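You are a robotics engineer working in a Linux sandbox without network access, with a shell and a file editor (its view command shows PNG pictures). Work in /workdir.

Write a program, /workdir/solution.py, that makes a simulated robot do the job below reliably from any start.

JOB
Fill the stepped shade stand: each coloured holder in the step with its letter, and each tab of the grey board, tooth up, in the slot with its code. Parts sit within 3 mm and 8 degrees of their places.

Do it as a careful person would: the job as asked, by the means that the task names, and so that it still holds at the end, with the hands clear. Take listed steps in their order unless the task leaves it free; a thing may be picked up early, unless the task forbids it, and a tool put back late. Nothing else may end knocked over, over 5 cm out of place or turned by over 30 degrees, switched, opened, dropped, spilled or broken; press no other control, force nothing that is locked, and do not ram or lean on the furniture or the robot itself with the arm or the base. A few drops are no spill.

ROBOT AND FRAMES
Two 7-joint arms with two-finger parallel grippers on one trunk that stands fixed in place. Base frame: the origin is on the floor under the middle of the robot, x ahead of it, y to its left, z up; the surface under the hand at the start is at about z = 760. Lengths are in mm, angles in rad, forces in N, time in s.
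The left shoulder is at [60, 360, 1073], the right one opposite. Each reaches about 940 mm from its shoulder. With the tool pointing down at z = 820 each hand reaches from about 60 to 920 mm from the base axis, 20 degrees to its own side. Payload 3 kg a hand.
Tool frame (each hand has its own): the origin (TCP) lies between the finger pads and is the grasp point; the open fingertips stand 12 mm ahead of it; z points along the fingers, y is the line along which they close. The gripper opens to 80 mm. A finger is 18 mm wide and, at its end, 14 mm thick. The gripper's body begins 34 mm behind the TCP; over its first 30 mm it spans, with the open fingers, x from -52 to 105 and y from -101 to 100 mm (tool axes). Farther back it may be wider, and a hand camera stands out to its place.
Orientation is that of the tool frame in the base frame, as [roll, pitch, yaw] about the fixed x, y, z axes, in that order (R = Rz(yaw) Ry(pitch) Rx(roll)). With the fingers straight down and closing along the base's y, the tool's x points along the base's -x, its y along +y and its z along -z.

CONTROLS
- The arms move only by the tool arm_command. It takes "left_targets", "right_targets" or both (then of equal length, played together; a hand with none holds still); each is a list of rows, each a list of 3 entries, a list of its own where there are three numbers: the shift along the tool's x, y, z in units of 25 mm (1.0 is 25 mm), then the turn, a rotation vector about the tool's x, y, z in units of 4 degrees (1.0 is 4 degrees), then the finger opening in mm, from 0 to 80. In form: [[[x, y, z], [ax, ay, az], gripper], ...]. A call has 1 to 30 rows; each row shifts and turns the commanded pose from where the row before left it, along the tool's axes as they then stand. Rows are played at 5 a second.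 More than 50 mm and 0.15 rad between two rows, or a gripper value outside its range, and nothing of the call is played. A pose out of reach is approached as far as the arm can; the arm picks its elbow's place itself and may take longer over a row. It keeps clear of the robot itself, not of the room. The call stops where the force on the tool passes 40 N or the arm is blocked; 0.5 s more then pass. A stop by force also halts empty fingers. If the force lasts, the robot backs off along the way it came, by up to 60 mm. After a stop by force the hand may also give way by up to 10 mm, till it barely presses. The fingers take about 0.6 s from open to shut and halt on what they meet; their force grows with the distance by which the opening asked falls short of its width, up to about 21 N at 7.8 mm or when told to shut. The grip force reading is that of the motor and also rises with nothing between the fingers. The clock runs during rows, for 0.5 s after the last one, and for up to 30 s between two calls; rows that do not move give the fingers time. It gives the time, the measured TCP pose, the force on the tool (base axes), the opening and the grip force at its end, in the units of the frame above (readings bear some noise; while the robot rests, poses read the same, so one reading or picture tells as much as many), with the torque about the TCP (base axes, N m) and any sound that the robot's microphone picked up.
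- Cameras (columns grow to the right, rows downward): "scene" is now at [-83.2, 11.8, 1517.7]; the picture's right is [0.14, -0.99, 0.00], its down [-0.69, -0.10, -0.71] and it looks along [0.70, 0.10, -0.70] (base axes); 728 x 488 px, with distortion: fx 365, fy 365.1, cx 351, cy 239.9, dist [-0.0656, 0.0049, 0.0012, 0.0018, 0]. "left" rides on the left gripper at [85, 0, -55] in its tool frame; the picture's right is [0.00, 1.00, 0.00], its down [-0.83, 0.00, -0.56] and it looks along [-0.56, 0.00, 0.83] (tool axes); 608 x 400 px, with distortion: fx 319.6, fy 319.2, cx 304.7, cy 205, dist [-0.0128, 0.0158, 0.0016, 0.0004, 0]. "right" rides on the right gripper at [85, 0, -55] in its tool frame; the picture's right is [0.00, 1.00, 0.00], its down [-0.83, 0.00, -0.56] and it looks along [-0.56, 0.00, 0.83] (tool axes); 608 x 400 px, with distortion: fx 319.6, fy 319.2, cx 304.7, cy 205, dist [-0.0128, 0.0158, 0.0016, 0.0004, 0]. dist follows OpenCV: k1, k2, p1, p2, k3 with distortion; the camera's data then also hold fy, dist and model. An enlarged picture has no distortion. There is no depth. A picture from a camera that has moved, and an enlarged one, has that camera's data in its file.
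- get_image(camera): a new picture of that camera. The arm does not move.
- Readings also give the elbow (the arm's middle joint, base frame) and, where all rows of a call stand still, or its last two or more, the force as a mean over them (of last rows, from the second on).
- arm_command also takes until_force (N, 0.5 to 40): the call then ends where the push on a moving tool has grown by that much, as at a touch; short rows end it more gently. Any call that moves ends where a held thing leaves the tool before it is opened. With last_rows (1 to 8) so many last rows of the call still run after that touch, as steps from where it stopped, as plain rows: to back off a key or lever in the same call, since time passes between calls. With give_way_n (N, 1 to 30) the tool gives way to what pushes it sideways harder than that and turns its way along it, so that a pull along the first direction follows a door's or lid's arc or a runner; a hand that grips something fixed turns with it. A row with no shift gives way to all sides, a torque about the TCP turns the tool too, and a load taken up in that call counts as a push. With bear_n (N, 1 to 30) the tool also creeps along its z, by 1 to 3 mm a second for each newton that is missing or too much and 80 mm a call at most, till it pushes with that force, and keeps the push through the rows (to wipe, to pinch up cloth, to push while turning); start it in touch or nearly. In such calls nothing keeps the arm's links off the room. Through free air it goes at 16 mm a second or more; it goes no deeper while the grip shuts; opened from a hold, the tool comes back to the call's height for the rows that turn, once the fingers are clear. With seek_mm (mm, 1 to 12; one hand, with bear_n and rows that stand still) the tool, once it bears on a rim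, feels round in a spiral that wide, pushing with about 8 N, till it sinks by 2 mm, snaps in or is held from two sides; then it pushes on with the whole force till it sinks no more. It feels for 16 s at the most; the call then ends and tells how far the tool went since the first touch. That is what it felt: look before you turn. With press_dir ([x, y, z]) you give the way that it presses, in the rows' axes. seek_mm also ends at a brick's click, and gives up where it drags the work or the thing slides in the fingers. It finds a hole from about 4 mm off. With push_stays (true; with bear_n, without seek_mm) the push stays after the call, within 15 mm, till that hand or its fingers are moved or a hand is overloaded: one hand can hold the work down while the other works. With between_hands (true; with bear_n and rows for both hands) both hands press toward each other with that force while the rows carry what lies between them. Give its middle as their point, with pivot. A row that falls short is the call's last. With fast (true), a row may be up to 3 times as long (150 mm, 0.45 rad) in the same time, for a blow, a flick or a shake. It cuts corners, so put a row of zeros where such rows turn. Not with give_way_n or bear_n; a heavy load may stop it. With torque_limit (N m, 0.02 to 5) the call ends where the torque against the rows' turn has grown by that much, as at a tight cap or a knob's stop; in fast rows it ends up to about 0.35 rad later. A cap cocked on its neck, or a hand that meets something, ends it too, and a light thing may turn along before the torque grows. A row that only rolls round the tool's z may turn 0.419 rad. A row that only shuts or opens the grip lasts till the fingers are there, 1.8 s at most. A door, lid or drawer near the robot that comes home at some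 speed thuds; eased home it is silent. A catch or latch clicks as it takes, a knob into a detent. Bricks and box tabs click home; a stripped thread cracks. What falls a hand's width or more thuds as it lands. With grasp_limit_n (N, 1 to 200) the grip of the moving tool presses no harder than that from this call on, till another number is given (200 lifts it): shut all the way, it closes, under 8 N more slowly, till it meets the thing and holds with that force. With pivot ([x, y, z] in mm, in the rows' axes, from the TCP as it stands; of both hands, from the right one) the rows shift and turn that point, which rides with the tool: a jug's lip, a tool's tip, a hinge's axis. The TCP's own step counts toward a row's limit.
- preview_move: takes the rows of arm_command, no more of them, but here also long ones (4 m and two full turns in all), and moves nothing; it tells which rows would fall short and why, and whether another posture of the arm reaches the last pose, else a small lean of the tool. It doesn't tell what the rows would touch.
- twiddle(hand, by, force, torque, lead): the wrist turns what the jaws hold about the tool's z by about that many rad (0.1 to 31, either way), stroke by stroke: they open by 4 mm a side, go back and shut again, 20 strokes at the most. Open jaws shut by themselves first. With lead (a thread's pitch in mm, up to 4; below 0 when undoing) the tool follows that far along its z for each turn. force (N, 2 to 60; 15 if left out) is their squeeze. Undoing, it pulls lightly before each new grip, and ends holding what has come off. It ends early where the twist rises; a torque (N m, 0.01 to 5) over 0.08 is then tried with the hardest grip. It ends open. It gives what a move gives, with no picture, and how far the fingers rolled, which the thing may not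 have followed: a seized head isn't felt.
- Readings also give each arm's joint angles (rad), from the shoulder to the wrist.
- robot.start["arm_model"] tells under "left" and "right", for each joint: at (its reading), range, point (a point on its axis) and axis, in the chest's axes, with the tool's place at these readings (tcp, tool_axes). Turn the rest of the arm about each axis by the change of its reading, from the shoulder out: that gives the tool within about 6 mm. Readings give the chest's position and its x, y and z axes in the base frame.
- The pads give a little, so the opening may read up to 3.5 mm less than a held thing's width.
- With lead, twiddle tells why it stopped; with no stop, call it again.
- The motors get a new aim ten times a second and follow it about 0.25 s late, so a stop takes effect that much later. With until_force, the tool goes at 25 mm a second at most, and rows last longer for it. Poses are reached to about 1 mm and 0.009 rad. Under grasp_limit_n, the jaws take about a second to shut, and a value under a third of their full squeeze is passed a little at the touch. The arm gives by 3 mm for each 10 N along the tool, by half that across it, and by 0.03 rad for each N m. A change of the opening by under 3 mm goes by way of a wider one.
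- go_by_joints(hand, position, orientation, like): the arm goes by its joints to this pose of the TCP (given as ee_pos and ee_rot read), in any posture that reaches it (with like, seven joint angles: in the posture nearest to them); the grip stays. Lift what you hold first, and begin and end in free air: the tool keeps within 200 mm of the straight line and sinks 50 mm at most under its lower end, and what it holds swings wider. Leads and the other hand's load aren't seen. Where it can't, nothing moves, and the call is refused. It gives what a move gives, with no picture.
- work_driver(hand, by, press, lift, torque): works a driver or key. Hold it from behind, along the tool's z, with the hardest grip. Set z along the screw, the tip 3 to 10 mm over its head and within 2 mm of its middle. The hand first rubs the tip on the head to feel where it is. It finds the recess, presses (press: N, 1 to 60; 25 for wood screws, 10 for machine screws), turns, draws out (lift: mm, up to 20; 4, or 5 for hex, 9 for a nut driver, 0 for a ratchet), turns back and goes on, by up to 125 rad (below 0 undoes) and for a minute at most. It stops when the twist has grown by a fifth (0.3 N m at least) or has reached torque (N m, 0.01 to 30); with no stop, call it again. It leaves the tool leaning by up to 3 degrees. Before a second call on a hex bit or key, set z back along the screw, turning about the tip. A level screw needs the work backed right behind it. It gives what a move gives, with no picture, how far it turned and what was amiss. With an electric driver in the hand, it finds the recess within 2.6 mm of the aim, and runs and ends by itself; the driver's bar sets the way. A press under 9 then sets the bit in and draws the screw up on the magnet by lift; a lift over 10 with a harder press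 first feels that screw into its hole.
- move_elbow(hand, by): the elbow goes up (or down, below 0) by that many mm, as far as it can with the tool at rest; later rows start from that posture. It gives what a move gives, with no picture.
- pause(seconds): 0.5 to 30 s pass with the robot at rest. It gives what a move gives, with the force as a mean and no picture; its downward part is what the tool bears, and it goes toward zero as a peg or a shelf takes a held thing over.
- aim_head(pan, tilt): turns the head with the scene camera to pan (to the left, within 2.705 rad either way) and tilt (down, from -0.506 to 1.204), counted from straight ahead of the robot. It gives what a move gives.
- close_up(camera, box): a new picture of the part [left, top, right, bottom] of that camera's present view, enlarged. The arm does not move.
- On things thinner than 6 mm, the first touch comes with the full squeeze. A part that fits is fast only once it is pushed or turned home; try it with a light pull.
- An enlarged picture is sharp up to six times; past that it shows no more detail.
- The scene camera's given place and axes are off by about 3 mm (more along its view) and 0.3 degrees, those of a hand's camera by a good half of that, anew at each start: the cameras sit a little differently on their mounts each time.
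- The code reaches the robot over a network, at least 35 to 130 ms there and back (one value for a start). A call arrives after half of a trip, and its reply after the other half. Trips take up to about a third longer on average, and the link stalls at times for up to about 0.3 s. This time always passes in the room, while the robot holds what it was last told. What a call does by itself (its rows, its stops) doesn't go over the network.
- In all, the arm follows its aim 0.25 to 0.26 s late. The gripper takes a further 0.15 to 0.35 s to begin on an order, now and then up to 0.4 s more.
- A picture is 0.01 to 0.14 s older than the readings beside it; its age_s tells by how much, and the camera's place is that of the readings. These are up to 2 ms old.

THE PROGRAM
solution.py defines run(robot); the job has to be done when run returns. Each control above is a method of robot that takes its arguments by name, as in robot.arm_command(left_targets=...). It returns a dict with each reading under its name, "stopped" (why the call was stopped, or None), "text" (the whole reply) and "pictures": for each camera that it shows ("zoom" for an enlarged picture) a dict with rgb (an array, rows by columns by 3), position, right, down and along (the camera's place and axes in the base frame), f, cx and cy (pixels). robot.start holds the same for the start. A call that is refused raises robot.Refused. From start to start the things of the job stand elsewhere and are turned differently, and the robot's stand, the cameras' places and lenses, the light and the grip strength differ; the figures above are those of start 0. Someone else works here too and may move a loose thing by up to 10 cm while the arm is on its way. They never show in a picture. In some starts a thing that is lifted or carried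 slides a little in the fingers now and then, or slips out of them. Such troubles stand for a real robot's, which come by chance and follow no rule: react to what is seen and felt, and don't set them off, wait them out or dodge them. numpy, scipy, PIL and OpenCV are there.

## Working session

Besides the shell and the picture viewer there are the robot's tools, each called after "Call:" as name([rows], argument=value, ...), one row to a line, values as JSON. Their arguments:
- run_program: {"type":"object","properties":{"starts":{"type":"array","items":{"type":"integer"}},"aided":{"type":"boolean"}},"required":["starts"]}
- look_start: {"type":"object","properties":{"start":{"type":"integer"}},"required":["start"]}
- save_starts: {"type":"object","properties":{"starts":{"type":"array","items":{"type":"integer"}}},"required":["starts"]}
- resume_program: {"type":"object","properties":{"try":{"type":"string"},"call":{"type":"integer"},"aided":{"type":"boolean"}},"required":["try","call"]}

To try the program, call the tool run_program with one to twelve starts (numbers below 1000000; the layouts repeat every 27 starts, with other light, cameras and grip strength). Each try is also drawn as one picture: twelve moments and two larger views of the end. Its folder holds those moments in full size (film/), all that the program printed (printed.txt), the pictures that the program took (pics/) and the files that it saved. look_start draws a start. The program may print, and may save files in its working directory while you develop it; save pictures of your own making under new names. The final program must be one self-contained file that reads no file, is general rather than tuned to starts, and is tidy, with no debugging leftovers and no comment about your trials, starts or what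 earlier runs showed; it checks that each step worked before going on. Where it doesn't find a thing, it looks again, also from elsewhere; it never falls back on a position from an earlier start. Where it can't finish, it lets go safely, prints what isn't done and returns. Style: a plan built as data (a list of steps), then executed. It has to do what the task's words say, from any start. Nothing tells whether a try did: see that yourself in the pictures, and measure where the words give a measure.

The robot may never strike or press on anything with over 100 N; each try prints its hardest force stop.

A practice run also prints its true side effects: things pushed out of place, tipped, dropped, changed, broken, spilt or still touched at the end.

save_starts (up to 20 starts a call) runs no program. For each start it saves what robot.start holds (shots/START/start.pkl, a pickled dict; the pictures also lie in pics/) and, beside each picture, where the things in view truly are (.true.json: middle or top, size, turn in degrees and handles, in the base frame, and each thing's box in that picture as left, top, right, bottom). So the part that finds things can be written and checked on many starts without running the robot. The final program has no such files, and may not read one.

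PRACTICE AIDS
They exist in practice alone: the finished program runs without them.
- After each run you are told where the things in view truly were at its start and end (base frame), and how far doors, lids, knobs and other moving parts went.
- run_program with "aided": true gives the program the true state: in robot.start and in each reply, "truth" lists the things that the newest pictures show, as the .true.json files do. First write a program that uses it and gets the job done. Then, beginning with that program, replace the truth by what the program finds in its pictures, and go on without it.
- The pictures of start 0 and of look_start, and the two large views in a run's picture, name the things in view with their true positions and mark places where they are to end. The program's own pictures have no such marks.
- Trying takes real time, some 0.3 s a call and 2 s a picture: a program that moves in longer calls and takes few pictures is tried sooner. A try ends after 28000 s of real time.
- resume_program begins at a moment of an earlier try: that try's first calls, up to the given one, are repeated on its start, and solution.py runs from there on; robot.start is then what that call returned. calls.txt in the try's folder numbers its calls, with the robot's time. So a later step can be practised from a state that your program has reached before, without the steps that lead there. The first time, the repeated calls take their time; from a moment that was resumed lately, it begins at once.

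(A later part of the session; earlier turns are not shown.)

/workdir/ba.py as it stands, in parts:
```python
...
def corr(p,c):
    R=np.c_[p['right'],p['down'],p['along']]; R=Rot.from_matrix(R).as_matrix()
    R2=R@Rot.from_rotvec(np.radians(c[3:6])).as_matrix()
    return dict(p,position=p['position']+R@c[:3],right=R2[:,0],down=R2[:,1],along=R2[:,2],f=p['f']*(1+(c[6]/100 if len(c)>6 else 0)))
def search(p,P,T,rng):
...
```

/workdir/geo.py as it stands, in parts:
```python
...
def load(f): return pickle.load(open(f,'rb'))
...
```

```bash
mkdir -p /workdir/src; cd /workdir; cat > src/1_parts.py <<'E'
"""Fill the stepped shade stand: three holders into their steps, twelve tabs into their slots.

Parts are found by fitting their known shapes to camera pictures. Every grasp is chosen
against a model of the arms and a map of what stands on the desk. Lengths are in mm; a
"frame" is a 4x4 pose, in the base frame unless its name says otherwise.
"""
import itertools
from collections import namedtuple

import cv2
import numpy as np
from numpy.linalg import inv, norm
from scipy import ndimage
from scipy.optimize import linear_sum_assignment
from scipy.spatial.transform import Rotation


class Trouble(Exception):
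    """A step did not work out; looking again and retrying may help."""


# ---------------------------------------------------------------------------- frames

def shift(x=0.0, y=0.0, z=0.0):
    frame = np.eye(4)
    frame[:3, 3] = x, y, z
    return frame


def spin(vector):
    """The frame turned by a rotation vector in radians."""
    frame = np.eye(4)
    frame[:3, :3] = cv2.Rodrigues(np.asarray(vector, float))[0]
    return frame


def turn(axis, degrees):
    return spin(np.eye(3)["xyz".index(axis)] * np.radians(degrees))


def frame_of(position, axes):
    frame = shift(*position)
    frame[:3, :3] = Rotation.from_matrix(np.transpose(axes)).as_matrix()
    return frame


def rotation_of(frame):
    return Rotation.from_matrix(frame[:3, :3]).as_rotvec()


def place(frame, points):
    return np.asarray(points, float) @ frame[:3, :3].T + frame[:3, 3]


def about(point, motion):
    """The motion carried out about a point instead of the origin."""
    return shift(*point) @ motion @ shift(*-np.asarray(point, float))


def raised(frame, height):
    return shift(z=height) @ frame


def gap(a, b):
    """Distance and angle in degrees between two frames."""
    return norm(a[:3, 3] - b[:3, 3]), np.degrees(norm(rotation_of(inv(a) @ b)))


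def heading(vector):
    return np.degrees(np.arctan2(vector[1], vector[0]))


def spread(limit, step):
    count = int(round(limit / step))
    return np.arange(-count, count + 1) * step


DOWN = turn("y", 180)


# ---------------------------------------------------------------------------- the parts

def loop(corners):
    return list(zip(corners, corners[1:] + corners[:1]))


def outline(x0, x1, y0, y1, z):
    return loop([(x0, y0, z), (x1, y0, z), (x1, y1, z), (x0, y1, z)])


def keyed_outline(x, half_x, half_y, cut, z):
    """A rectangle with its two rear corners cut off."""
    side = [(x - half_x, half_y), (x + half_x - cut, half_y), (x + half_x, half_y - cut)]
    return loop([(a, b, z) for a, b in side] + [(a, -b, z) for a, b in side[::-1]])


def uprights(half_x, half_y, z0, z1, x=0.0, y=0.0):
    return [((x + a, y + b, z0), (x + a, y + b, z1))
            for a in (-half_x, half_x) for b in (-half_y, half_y)]


def block(half_x, half_y, z0, z1, x=0.0, y=0.0):
    return (x - half_x, y - half_y, z0), (x + half_x, y + half_y, z1)


def skin(box, spacing):
    """Points all over the surface of a box."""
    ticks = [np.linspace(a, b, int(np.ceil((b - a) / spacing)) + 1) for a, b in zip(*box)]
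    points = np.stack(np.meshgrid(*ticks), -1).reshape(-1, 3)
    return points[((points == box[0]) | (points == box[1])).any(1)]


class Shape:
    """A rigid part: solid boxes, and points along the edges that show in a picture."""

    def __init__(self, boxes, edges, spacing, skin_spacing=4.0):
        self.boxes = np.array(boxes, float)
        self.centre = (self.boxes[:, 0].min(0) + self.boxes[:, 1].max(0)) / 2
        self.corners = np.array([c for box in self.boxes for c in itertools.product(*box.T)])
        self.skin = np.vstack([skin(box, skin_spacing) for box in self.boxes])
        points, tangents = [], []
        for start, end in np.array(edges, float):
            length = norm(end - start)
            count = max(2, int(length / spacing))
            margin = min(0.2, 1.0 / length)
            share = margin + (1 - 2 * margin) * (np.arange(count) + 0.5) / count
            points.append(start + share[:, None] * (end - start))
            tangents.append(np.tile((end - start) / length, (count, 1)))
        self.points, self.tangents = np.vstack(points), np.vstack(tangents)


DESK_Z = 760.0
LETTERS = "ABC"
CODES = [letter + digit for letter in LETTERS for digit in "1234"]

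# Board frame: the middle of its top; x runs up the steps, y along them to the left.
BOARD_HALF = (100.0, 205.0)
BOARD_THICKNESS = 6.0
STEPS = [(-6.0, 10.0), (32.0, 21.0), (70.0, 32.0)]
LETTER_PATCH_Y = 59.5
SOCKETS = [(x, side * y) for side in (1, -1) for x in (8.0, 60.0) for y in (108.0, 142.0, 176.0)]
SOCKET_DEPTH = 12.0

# Holder frame: the middle of its sole; x runs from the codes to the slots, slot 1 lies at +y.
HOLDER_HEIGHT = 24.0
SLOT_X = 6.1
SLOT_Y = {"1": 37.5, "2": 12.5, "3": -12.5, "4": -37.5}
SLOT_DEPTH = 14.0

# Tab frame: the middle of its lower end; x runs through the flat handle, z up to the tooth.
TAB_HALF = (1.5, 4.8)
TAB_SHOULDER = 42.0
TAB_LENGTH = 57.0
TAB_BAND = (17.5, 24.0)


def board_shape():
    boxes = [block(*BOARD_HALF, -BOARD_THICKNESS, 0)]
    edges = []
    for x, z in STEPS:
        boxes += [block(19, 68, 0, z, x), block(8.3, 50.3, z, z + 6, x - 4),
                  block(12.3, 42.3, z, z + 6, x)]
        edges += outline(x - 19, x + 19, -68, 68, z) + keyed_outline(x, 12.3, 50.3, 8, z + 6.2)
        for y in (-LETTER_PATCH_Y, LETTER_PATCH_Y):
            edges += outline(x - 8, x + 8, y - 6.5, y + 6.5, z)
    for x, y in SOCKETS:
        boxes.append(block(5, 8.1, 0, SOCKET_DEPTH, x, y))
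        edges += outline(x - 5, x + 5, y - 8.1, y + 8.1, SOCKET_DEPTH)
        edges += uprights(5, 8.1, 0, SOCKET_DEPTH, x, y)
    return Shape(boxes, edges, 3.0)


def holder_shape():
    boxes = [block(12, 50, 6, 24), block(5.4, 46.4, 0, 6, -3), block(8.4, 40.4, 0, 6)]
    edges = outline(-12, 12, -50, 50, 24) + outline(-12, 12, -50, 50, 6) + uprights(12, 50, 6, 24)
    edges += keyed_outline(0, 8.4, 46.4, 6, 0)
    edges += [((-12, y, 24), (12, y, 24)) for y in (-25, 0, 25)]
    for y in SLOT_Y.values():
        edges += outline(SLOT_X - 2.1, SLOT_X + 2.1, y - 5.4, y + 5.4, 23.8)
    return Shape(boxes, edges, 2.0)


def tab_shape():
    x, y = TAB_HALF
    boxes = [block(x, y, 0, TAB_SHOULDER), block(3.3, 3.6, 46, 52), block(1.5, 4.3, 52, TAB_LENGTH)]
    edges = uprights(x, y, 0, TAB_SHOULDER) + outline(-x, x, -y, y, 0)
    edges += outline(-x, x, -y, y, TAB_SHOULDER)
    edges += [((side, -y, z), (side, y, z)) for side in (-x, x) for z in TAB_BAND]
    return Shape(boxes, edges, 1.0, skin_spacing=2.5)


BOARD, HOLDER, TAB = board_shape(), holder_shape(), tab_shape()

# The printed characters as pen strokes, 10 units high: (width, strokes).
GLYPHS = {
    "A": (5.2, [[(1, .9), (2.2, 9.1), (3, 9.1), (4.2, .9)], [(1.3, 2.7), (3.9, 2.7)]]),
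    "B": (5.0, [[(1, 5.4), (2.5, 5.4), (4, 4.4), (4, 1.8), (3.2, .9), (1, .9), (1, 9.1), (3, 9.1),
                 (3.8, 8.2), (3.8, 6.4), (2.5, 5.4)]]),
    "C": (4.9, [[(3.9, 7.2), (3.9, 8.3), (3.3, 9.1), (1.7, 9.1), (1, 8.3), (1, 1.7), (1.7, .9),
                 (3.3, .9), (3.9, 1.7), (3.9, 3.2)]]),
    "1": (3.4, [[(2.4, .9), (2.4, 9.1), (.8, 8)]]),
    "2": (5.0, [[(1, 7.2), (1, 8.2), (1.7, 9.1), (3.3, 9.1), (4, 8.2), (4, 6.8), (1.1, 2.5),
                 (1.1, .9), (4.1, .9)]]),
    "3": (5.0, [[(1, 7.4), (1, 8.3), (1.7, 9.1), (3.2, 9.1), (3.9, 8.2), (3.9, 6.4), (2.6, 5.4),
                 (4, 4.4), (4, 1.8), (3.3, .9), (1.7, .9), (1, 1.8), (1, 3.2)]]),
    "4": (5.4, [[(3.7, .9), (3.7, 9.1), (2.8, 9.1), (.9, 2.6), (4.6, 2.6)]]),
}
PRINT_SCALE = 4

# A flat patch on a part: its middle, its reading directions and its size.
Face = namedtuple("Face", "middle right up width height")


def face_points(face):
    across = (np.arange(int(face.width * PRINT_SCALE)) + 0.5) / PRINT_SCALE - face.width / 2
    down = (np.arange(int(face.height * PRINT_SCALE)) + 0.5) / PRINT_SCALE - face.height / 2
    return (np.array(face.middle) + across[None, :, None] * np.array(face.right)
            - down[:, None, None] * np.array(face.up))


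def printed(face, words, size):
    """The ink on a face (1 where dark); words are (text, right of middle, above middle)."""
    fine = 4 * PRINT_SCALE
    ink = np.zeros((int(face.height * fine), int(face.width * fine)), np.uint8)
    unit = size / 10
    for text, right, up in words:
        left = right - unit * (sum(GLYPHS[c][0] + 0.7 for c in text) - 0.7) / 2
        for width, strokes in (GLYPHS[c] for c in text):
            for stroke in strokes:
                xy = np.array(stroke) * unit + (left, up - size / 2)
                pixels = (xy * (1, -1) + (face.width / 2, face.height / 2)) * fine
                cv2.polylines(ink, [pixels.astype(np.int32)], False, 255, int(1.9 * unit * fine))
            left += unit * (width + 0.7)
    shape = (int(face.width * PRINT_SCALE), int(face.height * PRINT_SCALE))
    return cv2.resize(ink, shape, interpolation=cv2.INTER_AREA).astype(np.float32) / 255


def holder_faces(letter):
    """The four long faces of a holder, each with its ink."""
    top = Face((0, 0, 24), (0, -1, 0), (1, 0, 0), 96, 22)
    front = Face((-12, 0, 15), (0, -1, 0), (0, 0, 1), 96, 15)
    back = Face((12, 0, 15), (0, 1, 0), (0, 0, 1), 96, 15)
    sole = Face((0, 0, 0), (0, 1, 0), (1, 0, 0), 78, 14)
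    top_ink = printed(top, [(letter + d, -y, -5.0) for d, y in SLOT_Y.items()], 10)
    spots = face_points(top)
    for y in SLOT_Y.values():
        top_ink[(abs(spots[..., 0] - SLOT_X) < 2.1) & (abs(spots[..., 1] - y) < 5.4)] = 1
    front_ink = printed(front, [(letter + d, -y, 0.8) for d, y in SLOT_Y.items()], 10)
    return [(top, top_ink), (front, front_ink), (back, printed(back, [], 10)),
            (sole, printed(sole, [], 10))]


def tab_face(side, z, length):
    """A patch on the front (side -1) or back (side 1) of a tab; its code reads upward."""
    return Face((side * TAB_HALF[0], 0, z), (0, 0, 1), (0, -side, 0), length, 8.5)


HOLDER_FACES = {letter: holder_faces(letter) for letter in LETTERS}
TAB_INK = {code: printed(tab_face(-1, 0, 12), [(code, 0, 0)], 8.6) for code in CODES}
TAB_CODE_Z = 33.2


E
cat > src/2_vision.py <<'E'
# ---------------------------------------------------------------------------- pictures

class Lens:
    """What is known of a camera beyond its given data: its true seat and focal length."""

    def __init__(self, picture):
        self.size = np.array(picture["rgb"].shape[1::-1])
        self.focal, self.middle = picture["f"], np.array([picture["cx"], picture["cy"]])
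        self.offset = np.zeros(7)

    @property
    def seat(self):
        return shift(*self.offset[:3]) @ spin(self.offset[3:6])

    def box_around(self, camera, points):
        """The part of the camera's view that holds the points, in its own proportions."""
        local = place(inv(camera), points)
        pixels = local[:, :2] / np.maximum(local[:, 2:], 10) * self.focal + self.middle
        low, high = np.clip(pixels.min(0), 0, self.size), np.clip(pixels.max(0), 0, self.size)
        half = self.size / 2 * np.clip(((high - low + 8) / self.size).max(), 1 / 6, 1)
        middle = np.clip((low + high) / 2, half, self.size - half)
        return [int(value) for value in np.r_[middle - half, middle + half]]


def camera_frame(picture):
    return frame_of(picture["position"], [picture[k] for k in ("right", "down", "along")])


def blocked(points, eye, solids):
    """Which points are hidden from the eye by any of the (frame, boxes) solids."""
    hidden = np.zeros(len(points), bool)
    for frame, boxes in solids:
        local = place(inv(frame), points)
        rays = place(inv(frame), eye) - local + 1e-9
        rays /= norm(rays, axis=1, keepdims=True)
        a = (boxes[:, None, 0] + 0.3 - local) / rays
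        b = (boxes[:, None, 1] - 0.3 - local) / rays
        hidden |= (np.maximum(a, b).min(2) > np.maximum(np.minimum(a, b).max(2), 0.5)).any(0)
    return hidden


class View:
    """An enlarged (so undistorted) picture, with the solids that may hide things in it."""

    def __init__(self, picture, lens, solids=()):
        self.rgb = picture["rgb"].astype(np.float32)
        self.tone = cv2.GaussianBlur(16 * np.sqrt(self.rgb + 12), (0, 0), 0.7)
        self.given, self.lens, self.solids = camera_frame(picture), lens, list(solids)
        self.given_focal, self.middle = picture["f"], np.array([picture["cx"], picture["cy"]])

    @property
    def frame(self):
        return self.given @ self.lens.seat

    @property
    def eye(self):
        return self.frame[:3, 3]

    @property
    def focal(self):
        return self.given_focal * (1 + self.lens.offset[6])

    def project(self, points):
        local = place(inv(self.frame), points)
        return local[..., :2] / np.maximum(local[..., 2:], 1) * self.focal + self.middle

    def pixels_per_mm(self, point):
        return self.focal / norm(point - self.eye)

    def inside(self, pixels, margin=4):
        size = np.array(self.rgb.shape[1::-1])
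        return ((pixels > margin) & (pixels < size - 1 - margin)).all(-1)

    def shows(self, points, solids=()):
        seen = self.inside(self.project(points))
        seen[seen] = ~blocked(points[seen], self.eye, self.solids + list(solids))
        return seen

    def read(self, points, image=None):
        """The image values at a two-dimensional array of points."""
        return sample(self.rgb if image is None else image, self.project(points))

    def edge_points(self, shape, frame):
        """The shape's visible edge points, their pixels and the edges' directions there."""
        points = place(frame, shape.points)
        pixels = self.project(points)
        along = self.project(points + shape.tangents @ frame[:3, :3].T) - pixels
        length = norm(along, axis=1)
        seen = self.shows(points, [(frame, shape.boxes)])
        seen &= length > 0.25 * self.pixels_per_mm(frame[:3, 3])
        return points[seen], pixels[seen], along[seen] / length[seen, None]


def sample(image, pixels):
    pixels = pixels.astype(np.float32)
    return cv2.remap(image, pixels[..., 0], pixels[..., 1], cv2.INTER_LINEAR,
                     borderMode=cv2.BORDER_REPLICATE)


def across(along):
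    return np.c_[-along[:, 1], along[:, 0]]


# ---------------------------------------------------------------------------- fitting shapes

Fit = namedtuple("Fit", "frame support")
EDGE_CONTRAST = 4.0
LENS_DOUBT = np.array([2.0, 2.0, 2.5, 0.004, 0.004, 0.004, 0.002])


def nearest_edges(view, pixels, along, reach):
    """How far across each edge point the picture shows an edge (NaN where it shows none)."""
    steps = np.arange(-reach - 1, reach + 1.01, 0.5)
    lines = pixels[:, None] + steps[None, :, None] * across(along)[:, None]
    profile = np.mean([sample(view.tone, lines + k * along[:, None]) for k in range(-2, 3)], 0)
    slope, steps = norm(profile[:, 2:] - profile[:, :-2], axis=2), steps[2:-2]
    before, here, after = slope[:, :-2], slope[:, 1:-1], slope[:, 2:]
    peaks = (here >= after) & (here > before) & (here > EDGE_CONTRAST)
    merit = peaks * np.sqrt(here) * np.exp(-(steps / reach) ** 2)
    best = np.arange(len(pixels)), merit.argmax(1)
    bend = np.minimum((before - 2 * here + after)[best], -1e-6)
    return np.where(peaks[best], steps[best[1]] + 0.25 * (before - after)[best] / bend, np.nan)


def fit_shape(shape, frame, views, doubt, reaches=(2.0, 1.2, 0.8, 0.8), tune_lenses=False):
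    """Moves the shape onto the edges in the views.

    doubt says how far it may move: mm along and degrees about its own axes. reaches are the
    search distances of the rounds, in mm. With tune_lenses the cameras' seats move as well.
    """
    lenses = list({id(v.lens): v.lens for v in views}.values()) if tune_lenses else []
    doubt = np.concatenate([doubt[:3], np.radians(doubt[3:])] + [LENS_DOUBT] * len(lenses))
    state = np.concatenate([np.zeros(6)] + [lens.offset for lens in lenses])
    support = 0.0
    for reach in np.repeat(reaches, 2):
        normal, pull = np.diag(doubt ** -2.0), -state / doubt ** 2
        hits = []
        for view in views:
            points, pixels, along = view.edge_points(shape, frame)
            if len(points) < 4:
                continue
            scale = view.pixels_per_mm(place(frame, shape.centre))
            window = max(2.0, reach * scale)
            miss = nearest_edges(view, pixels, along, window)
            hits.append(abs(miss) < max(1.0, 0.45 * scale))
            found = ~np.isnan(miss)
            points, miss, normals = points[found], miss[found], across(along[found])
            local = place(inv(view.frame), points)
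            slant = (normals * local[:, :2]).sum(1) / local[:, 2]
            in_camera = np.c_[normals, -slant] * view.focal / local[:, 2:]
            in_part = in_camera @ view.frame[:3, :3].T @ frame[:3, :3]
            rows = np.zeros((len(points), len(state)))
            rows[:, :6] = np.c_[in_part, np.cross(place(inv(frame), points) - shape.centre, in_part)]
            if tune_lenses:
                at = 6 + 7 * lenses.index(view.lens)
                rows[:, at:at + 7] = np.c_[-in_camera, -np.cross(local, in_camera), slant * view.focal]
            weight = 1 / (1 + (3 * miss / window) ** 2) ** 2 / max(1.0, len(points) / 60)
            normal += rows.T @ (rows * weight[:, None])
            pull += rows.T @ (miss * weight)
        if not hits:
            return Fit(frame, 0.0)
        step = np.linalg.solve(normal, pull)
        state = state + step
        frame = frame @ about(shape.centre, shift(*step[:3]) @ spin(step[3:6]))
        for k, lens in enumerate(lenses):
            lens.offset = state[6 + 7 * k:13 + 7 * k]
        support = np.concatenate(hits).mean()
    return Fit(frame, support)


def best_shifted(shape, frame, views, motions, blur):
    """Of the frame moved by each of the motions, the one whose edges lie best on the pictures'."""
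    motions = np.array(motions)
    merit = np.zeros(len(motions))
    for view in views:
        points, _, along = view.edge_points(shape, frame)
        if len(points) < 4:
            continue
        every = max(1, len(points) // 250)
        points, along = points[::every], along[::every]
        sigma = max(0.7, blur * view.pixels_per_mm(place(frame, shape.centre)))
        moved = np.einsum("kij,nj->kni", motions[:, :3, :3], points) + motions[:, None, :3, 3]
        pixels = view.project(moved)
        xx, xy, yy = np.moveaxis(sample(edge_field(view, sigma), pixels), -1, 0)
        x, y = along.T
        agreement = (xx - yy) * (y * y - x * x) - 4 * xy * x * y
        merit += (agreement * view.inside(pixels)).sum(1) * every
    return motions[merit.argmax()] @ frame


def edge_field(view, sigma):
    """The blurred directions of a picture's edges, with weak and strong ones counting alike."""
    dx, dy = (cv2.Sobel(view.tone, cv2.CV_32F, *order) / 8 for order in ((1, 0), (0, 1)))
    field = np.dstack([(dx * dx).sum(2), (dx * dy).sum(2), (dy * dy).sum(2)])
    field /= (field[..., 0] + field[..., 2] + (1.5 * EDGE_CONTRAST) ** 2)[..., None]
    return cv2.GaussianBlur(field, (0, 0), sigma)


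def desk_motions(centre, reach, step, degrees, degree_step):
    """Shifts and turns in the plane of the desk."""
    turns = [about(centre, turn("z", a)) for a in spread(degrees, degree_step)]
    shifts = [shift(x, y) for x in spread(reach, step) for y in spread(reach, step)]
    return (np.array(shifts)[:, None] @ np.array(turns)[None]).reshape(-1, 4, 4)


# ---------------------------------------------------------------------------- colour and print

HUES = {"A": 5.0, "B": 52.0, "C": 208.0}


def colourfulness(rgb, white, letter):
    """How much each pixel looks like the colour that goes with a letter, from 0 to 1."""
    hue, saturation, value = np.moveaxis(
        cv2.cvtColor((rgb / white * white.mean()).astype(np.float32), cv2.COLOR_RGB2HSV), -1, 0)
    off = abs((hue - HUES[letter] + 180) % 360 - 180)
    width, palest, deepest = {"A": (13, 0.3, 0.8), "B": (14, 0.1, 1.1), "C": (18, 0.14, 0.7)}[letter]
    return (np.clip((width - off) / 5, 0, 1) * np.clip((saturation - palest) / 0.1, 0, 1)
            * np.clip((deepest - saturation) / 0.1 + 0.5, 0, 1) * np.clip(value / 15 - 1.5, 0, 1))


def colour_letter_costs(colour, white):
    """How far a colour's hue lies from that of each letter, in degrees."""
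    hue = cv2.cvtColor(np.float32([[colour / white]]), cv2.COLOR_RGB2HSV)[0, 0, 0]
    return np.array([abs((hue - HUES[letter] + 180) % 360 - 180) for letter in LETTERS])


def likeness(a, b):
    a, b = a - a.mean(), b - b.mean()
    return float((a * b).sum() / (norm(a) * norm(b) + 1e-6))


def facing(view, frame, face):
    """The cosine of the angle at which the camera sees a face."""
    ray = view.eye - place(frame, face.middle)
    return frame[:3, :3] @ np.cross(face.right, face.up) @ ray / norm(ray)


def print_match(letter, frame, views):
    """How well the holder's print, and its blank faces, agree with the views; 1 is best."""
    total = weights = 0.0
    for view, (face, ink) in itertools.product(views, HOLDER_FACES[letter]):
        weight = facing(view, frame, face)
        points = place(frame, face_points(face))
        seen = view.shows(points[::2, ::2].reshape(-1, 3)) if weight > 0.25 else np.zeros(1)
        if seen.mean() < 0.2:
            continue
        blur = PRINT_SCALE * max(0.4, 0.8 / view.pixels_per_mm(frame[:3, 3]))
        shade, ink = (
            (cv2.GaussianBlur(image, (0, 0), blur) - cv2.GaussianBlur(image, (0, 0), 20))[::2, ::2]
            .ravel()[seen] for image in (np.log(view.read(points).mean(2) + 8), ink))
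        match = likeness(-shade, ink) if ink.any() else 0.7 - min(1.2, shade.std() / 0.12)
        total += match * weight * seen.sum()
        weights += weight * seen.sum()
    return total / weights if weights else 0.0


def code_matches(frame, view, white):
    """How well a tab's print and colour band agree with each of the codes."""
    side = 1 if facing(view, frame, tab_face(1, TAB_CODE_Z, 15)) > 0 else -1
    wide = tab_face(side, TAB_CODE_Z, 15)._replace(height=10)
    dark = -view.read(place(frame, face_points(wide))).mean(2)
    band = tab_face(side, np.mean(TAB_BAND), 4)._replace(height=6)
    colour = np.median(view.read(place(frame, face_points(band))).reshape(-1, 3), 0)
    hue_cost = dict(zip(LETTERS, np.minimum(colour_letter_costs(colour, white) / 100, 0.3)))
    return np.array([
        cv2.matchTemplate(dark, cv2.GaussianBlur(TAB_INK[code], (0, 0), 1.2),
                          cv2.TM_CCOEFF_NORMED).max() - hue_cost[code[0]] for code in CODES])


# ---------------------------------------------------------------------------- searching the desk

class Chart:
    """A grid over the desk, onto which pictures are laid flat."""

    def __init__(self, middle, half_x, half_y, step):
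        self.step = step
        self.xy = np.stack(np.meshgrid(middle[0] + spread(half_x, step),
                                       middle[1] + spread(half_y, step), indexing="ij"), -1)

    def at(self, z):
        return np.dstack([self.xy, np.full(self.xy.shape[:2], z)])

    def contrast(self, image, yaw, inner, outer, offset=0.0):
        """At each place: the image's mean inside a turned rectangle, and in a rim around it."""
        ticks = spread(norm(outer) + abs(offset), self.step)
        x, y = np.meshgrid(ticks, ticks, indexing="ij")
        c, s = np.cos(np.radians(yaw)), np.sin(np.radians(yaw))
        u, v = abs(c * x + s * y - offset), abs(c * y - s * x)
        inside = (u <= inner[0]) & (v <= inner[1])
        start = (np.array(inner) + outer) / 2
        rim = ((u > start[0]) | (v > start[1])) & (u <= outer[0]) & (v <= outer[1])
        return [cv2.filter2D(image, -1, np.float32(mask / mask.sum())) for mask in (inside, rim)]

    def peaks(self, merits, yaws, count, apart):
        """The best (merit, x, y, yaw) of one merit image per yaw, no two close together."""
        best, which = np.max(merits, 0), np.argmax(merits, 0)
        found = []
        for _ in range(count):
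            cell = np.unravel_index(best.argmax(), best.shape)
            found.append((best[cell], *self.xy[cell], yaws[which[cell]]))
            best[norm(self.xy - self.xy[cell], axis=2) < apart] = -np.inf
        return found


def guess_board(view):
    """Likely frames of the board: a grey oblong on the dark desk, with a white one on it."""
    chart = Chart((700, 0), 450, 750, 5.0)
    light = cv2.GaussianBlur(np.log(view.rgb.min(2) + 20), (0, 0), 0.8)
    low, high = (view.read(chart.at(DESK_Z + z), light) for z in (6, 28))
    yaws = spread(45, 3)
    merits = []
    for yaw in yaws:
        board, desk = chart.contrast(low, yaw, (92, 197), (116, 221))
        stand, around = chart.contrast(high, yaw, (52, 64), (75, 87), offset=STEPS[1][0])
        merits.append(np.minimum(board - desk, stand - around) + board - desk + stand - around)
    return [shift(x, y, DESK_Z + BOARD_THICKNESS) @ turn("z", yaw)
            for _, x, y, yaw in chart.peaks(merits, yaws, 3, 80)]


def board_white(view, board):
    """The colour that the grey board has in a view."""
    spots = np.array([[(x, y, 0) for y in spread(190, 10)] for x in (-85, -65, -45, -25, 90)])
    points = place(board, spots)
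    seen = view.shows(points.reshape(-1, 3), [(board, BOARD.boxes)])
    return np.median(view.read(points).reshape(-1, 3)[seen], 0) if seen.sum() > 10 else None


def step_letters(view, board, white):
    """The letter of each step, from the front one back, or None if they are not all clear."""
    costs = []
    for x, z in STEPS:
        rims = [[(x + dx, y + dy, z) for dx in spread(6, 1) for dy in (-5, 5)]
                for y in (-LETTER_PATCH_Y, LETTER_PATCH_Y)]
        colours = view.read(place(board, rims)).reshape(-1, 3) / white
        vivid = colours[np.argsort(np.ptp(colours, axis=1))[-16:]]
        costs.append(colour_letter_costs(vivid.mean(0) * white, white))
    rows, columns = linear_sum_assignment(costs)
    return [LETTERS[k] for k in columns] if np.array(costs)[rows, columns].max() < 25 else None


def guess_holder(letter, view, white, middle):
    """Likely places (merit, x, y, yaw) of a holder: bars of its colour and size."""
    chart = Chart(middle, 330, 560, 3.0)
    points = chart.at(DESK_Z + 18)
    colour = cv2.morphologyEx(colourfulness(view.rgb, white, letter), cv2.MORPH_CLOSE, np.ones((3, 3)))
    flat = view.read(points, colour) * view.inside(view.project(points)).astype(np.float32)
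    yaws = np.arange(0, 180, 6)
    merits = [inside - 1.5 * rim for inside, rim in
              (chart.contrast(flat, yaw, (12, 48), (38, 78)) for yaw in yaws)]
    return [peak for peak in chart.peaks(merits, yaws, 3, 60) if peak[0] > 0.2]


# How a holder can lie: its roll about its long axis, and the height of its middle.
HOLDER_RESTS = [(0, 12.0), (59, 13.4), (-59, 13.4), (90, 12.0), (-90, 12.0), (180, 12.0)]
HOLDER_DOUBT = (5, 5, 5, 8, 6, 6)


def holder_merit(letter, fit, views):
    return fit.support + print_match(letter, fit.frame, views)


def fit_holder(letter, x, y, yaw, views):
    """The best (merit, frame) of a holder near a guess, whichever way it lies."""
    results = []
    motions = desk_motions((x, y, 0), 12, 2.0, 9, 3)
    for (roll, height), flip in itertools.product(HOLDER_RESTS, (0, 180)):
        frame = (shift(x, y, DESK_Z + 3 + height) @ turn("z", yaw + flip) @ turn("y", roll)
                 @ shift(*-HOLDER.centre))
        frame = best_shifted(HOLDER, frame, views[-1:], motions, 1.0)
        fit = fit_shape(HOLDER, frame, views[-1:], HOLDER_DOUBT, (3.0, 2.0, 1.2))
        fit = fit_shape(HOLDER, fit.frame, views, HOLDER_DOUBT, (2.0, 1.2, 0.8))
        results.append((holder_merit(letter, fit, views), fit.frame))
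    return max(results, key=lambda result: result[0])


E
cat > t1.py <<'E'
import pickle,json,time
exec(open('src/1_parts.py').read()+open('src/2_vision.py').read())
def undist(p):
    K=np.array([[p['f'],0,p['cx']],[0,p['fy'],p['cy']],[0,0,1]])
    return dict(p,rgb=cv2.undistort(p['rgb'],K,p['dist']))
for s in list(range(30))+[54,81]:
    st=pickle.load(open(f'shots/{s}/start.pkl','rb'));p=undist(st['pictures']['scene'])
    T=json.load(open(f'shots/{s}/pics/000_scene.true.json'))['things']
    tabs=np.array([t['centre'] for t in T if t['name']=='sample tab']);c=(tabs.min(0)+tabs.max(0))/2-[34,0,28]
    v=View(p,Lens(p));t=time.time()
    g=guess_board(v)[0]
    f=best_shifted(BOARD,g,[v],desk_motions(g[:3,3],16,2,4,1),2)
    f=fit_shape(BOARD,f,[v],(10,10,.1,.01,.01,3))
    w=board_white(v,f.frame)
    out=f"{s} {(g[:2,3]-c[:2]).round(0)} {(f.frame[:2,3]-c[:2]).round(1)} {heading(f.frame[:,0]):.1f} sup {f.support:.2f} {''.join(step_letters(v,f.frame,w) or '-')} |"
    H=[t['centre'] for t in T if t['name']=='tab holder']
    for L in LETTERS:
        out+=' '+L+':'+','.join(f"{m:.2f}/{min(np.hypot(x-h[0],y-h[1]) for h in H):.0f}" for m,x,y,a in guess_holder(L,v,w,f.frame[:2,3]))
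    print(out,round(time.time()-t,1))
E
python3 t1.py
```

```text
0 [-390.  500.] [-405.4  484.2] -35.8 sup 0.08 - | A: B:0.71/6 C:0.99/1,0.24/61 4.2
1 [-360. -710.] [-344.3 -695. ] 2.9 sup 0.05 - | A:0.95/9,0.24/60 B: C: 3.7
2 [20. -5.] [ 0.4 -0.3] 0.3 sup 0.86 ABC | A:0.99/2,0.68/357,0.44/240 B:0.72/1,0.33/176,0.30/98 C:0.99/3,0.72/184,0.40/309 3.5
3 [-320.  610.] [-319.1  604.3] -40.1 sup 0.15 - | A:0.53/165,0.45/174,0.38/219 B:0.60/17 C: 3.6
4 [45. 10.] [61.9 11.2] -0.1 sup 0.61 - | A:0.82/16,0.60/356,0.47/152 B:0.96/23,0.43/187,0.40/83 C:0.99/16,0.67/184,0.51/380 3.5
5 [25.  0.] [ 27.5 -12.7] 8.2 sup 0.55 - | A:0.99/4,0.63/227,0.62/380 B:0.79/464,0.63/16,0.62/519 C:1.00/5,0.68/171,0.33/64 4.0
6 [-370. -745.] [-375.3 -732.2] -44.3 sup 0.07 - | A: B: C: 3.4
7 [15.  5.] [0.2 7.3] 0.1 sup 0.86 ABC | A:0.97/13,0.58/323,0.45/265 B:0.99/12,0.46/89,0.37/71 C:0.93/16,0.76/182,0.58/264 3.0
8 [175. 530.] [159.2 520.2] 37.0 sup 0.38 - | A:0.62/250,0.53/169,0.52/258 B:0.52/16 C:0.72/10,0.66/212,0.52/64 2.8
9 [-380. -710.] [-362.6 -695.2] 1.6 sup 0.05 - | A:0.73/27 B: C: 3.1
10 [-390.  500.] [-374.1  482.9] -32.4 sup 0.10 - | A: B:0.62/27 C:0.96/6,0.22/66 2.8
11 [-430. -765.] [-414.3 -770.3] -0.7 sup 0.14 - | A: B: C: 2.4
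12 [180. 525.] [192.9 540.7] 23.5 sup 0.34 - | A:0.58/337,0.44/403 B:0.75/6,0.38/57,0.30/931 C:0.91/21,0.76/182,0.62/244 2.4
13 [30. -5.] [ 44.5 -19.8] 7.3 sup 0.54 - | A:0.93/6,0.57/362,0.56/414 B:0.46/132,0.44/26,0.36/43 C:0.98/3,0.70/155,0.37/273 2.5
14 [-490. -610.] [-480.6 -617.4] -13.6 sup 0.08 - | A: B: C: 2.4
15 [-480. -760.] [-469.9 -761.3] -3.4 sup 0.13 - | A: B: C: 2.3
16 [-365.  565.] [-379.1  548.5] -40.2 sup 0.12 - | A: B:0.77/9,0.23/68 C: 2.6
17 [30. -5.] [13.3 -3.7] 3.6 sup 0.73 ABC | A:1.00/5,0.78/412,0.73/360 B:0.71/368,0.65/11,0.30/312 C:0.97/2,0.67/207,0.55/396 2.5
18 [10. -5.] [-6.9 -2.2] 0.3 sup 0.88 ABC | A:1.00/4,0.47/394,0.42/335 B:0.89/10,0.33/217,0.30/194 C:0.75/209,0.58/349,0.42/293 2.6
19 [-390. -710.] [-387.  -693.7] -24.6 sup 0.04 - | A:0.82/7,0.30/54 B: C: 2.6
20 [40. -5.] [ 41.1 -19.2] 7.6 sup 0.65 - | A:0.97/11,0.58/371,0.48/262 B:0.60/37,0.51/188,0.51/24 C:0.98/11,0.80/164,0.39/253 2.6
21 [-440. -545.] [-433.2 -558.6] -5.1 sup 0.05 - | A: B: C: 2.4
22 [165. 515.] [148.5 509.7] 34.5 sup 0.39 - | A:0.59/428,0.57/368,0.43/308 B:0.52/20 C:0.86/9,0.71/170,0.67/322 2.6
23 [ 45. -10.] [59.8 -8.1] -0.2 sup 0.69 BCA | A:0.94/8,0.63/419,0.48/436 B:0.62/15,0.40/179,0.34/49 C:1.00/6,0.68/191,0.53/257 2.6
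24 [-490. -600.] [-481.1 -618.1] -4.0 sup 0.06 - | A: B: C: 2.9
25 [-45.  10.] [-48.    4.4] -0.0 sup 0.70 - | A:0.75/12,0.66/290,0.27/69 B:0.47/4,0.39/342 C:0.64/278,0.55/218,0.44/338 2.5
26 [-415. -760.] [-411.2 -743.2] -2.2 sup 0.06 - | A: B: C: 2.7
27 [-390.  495.] [-370.4  479.8] -34.5 sup 0.17 - | A: B:0.80/15,0.30/50 C:1.00/6,0.23/66 2.6
28 [-390. -610.] [-373.9 -595. ] 31.3 sup 0.07 - | A:0.81/9 B: C:0.60/12 2.7
29 [-425. -760.] [-412.  -752.4] 1.8 sup 0.06 - | A:0.40/28 B: C: 3.0
54 [-325.  590.] [-306.6  607.1] 1.3 sup 0.06 - | A: B:0.93/5,0.26/62,0.24/59 C:0.35/46 3.1
81 [-390.  500.] [-403.5  480.7] -37.2 sup 0.10 - | A: B:0.74/14 C:0.99/10,0.25/70 3.1
```

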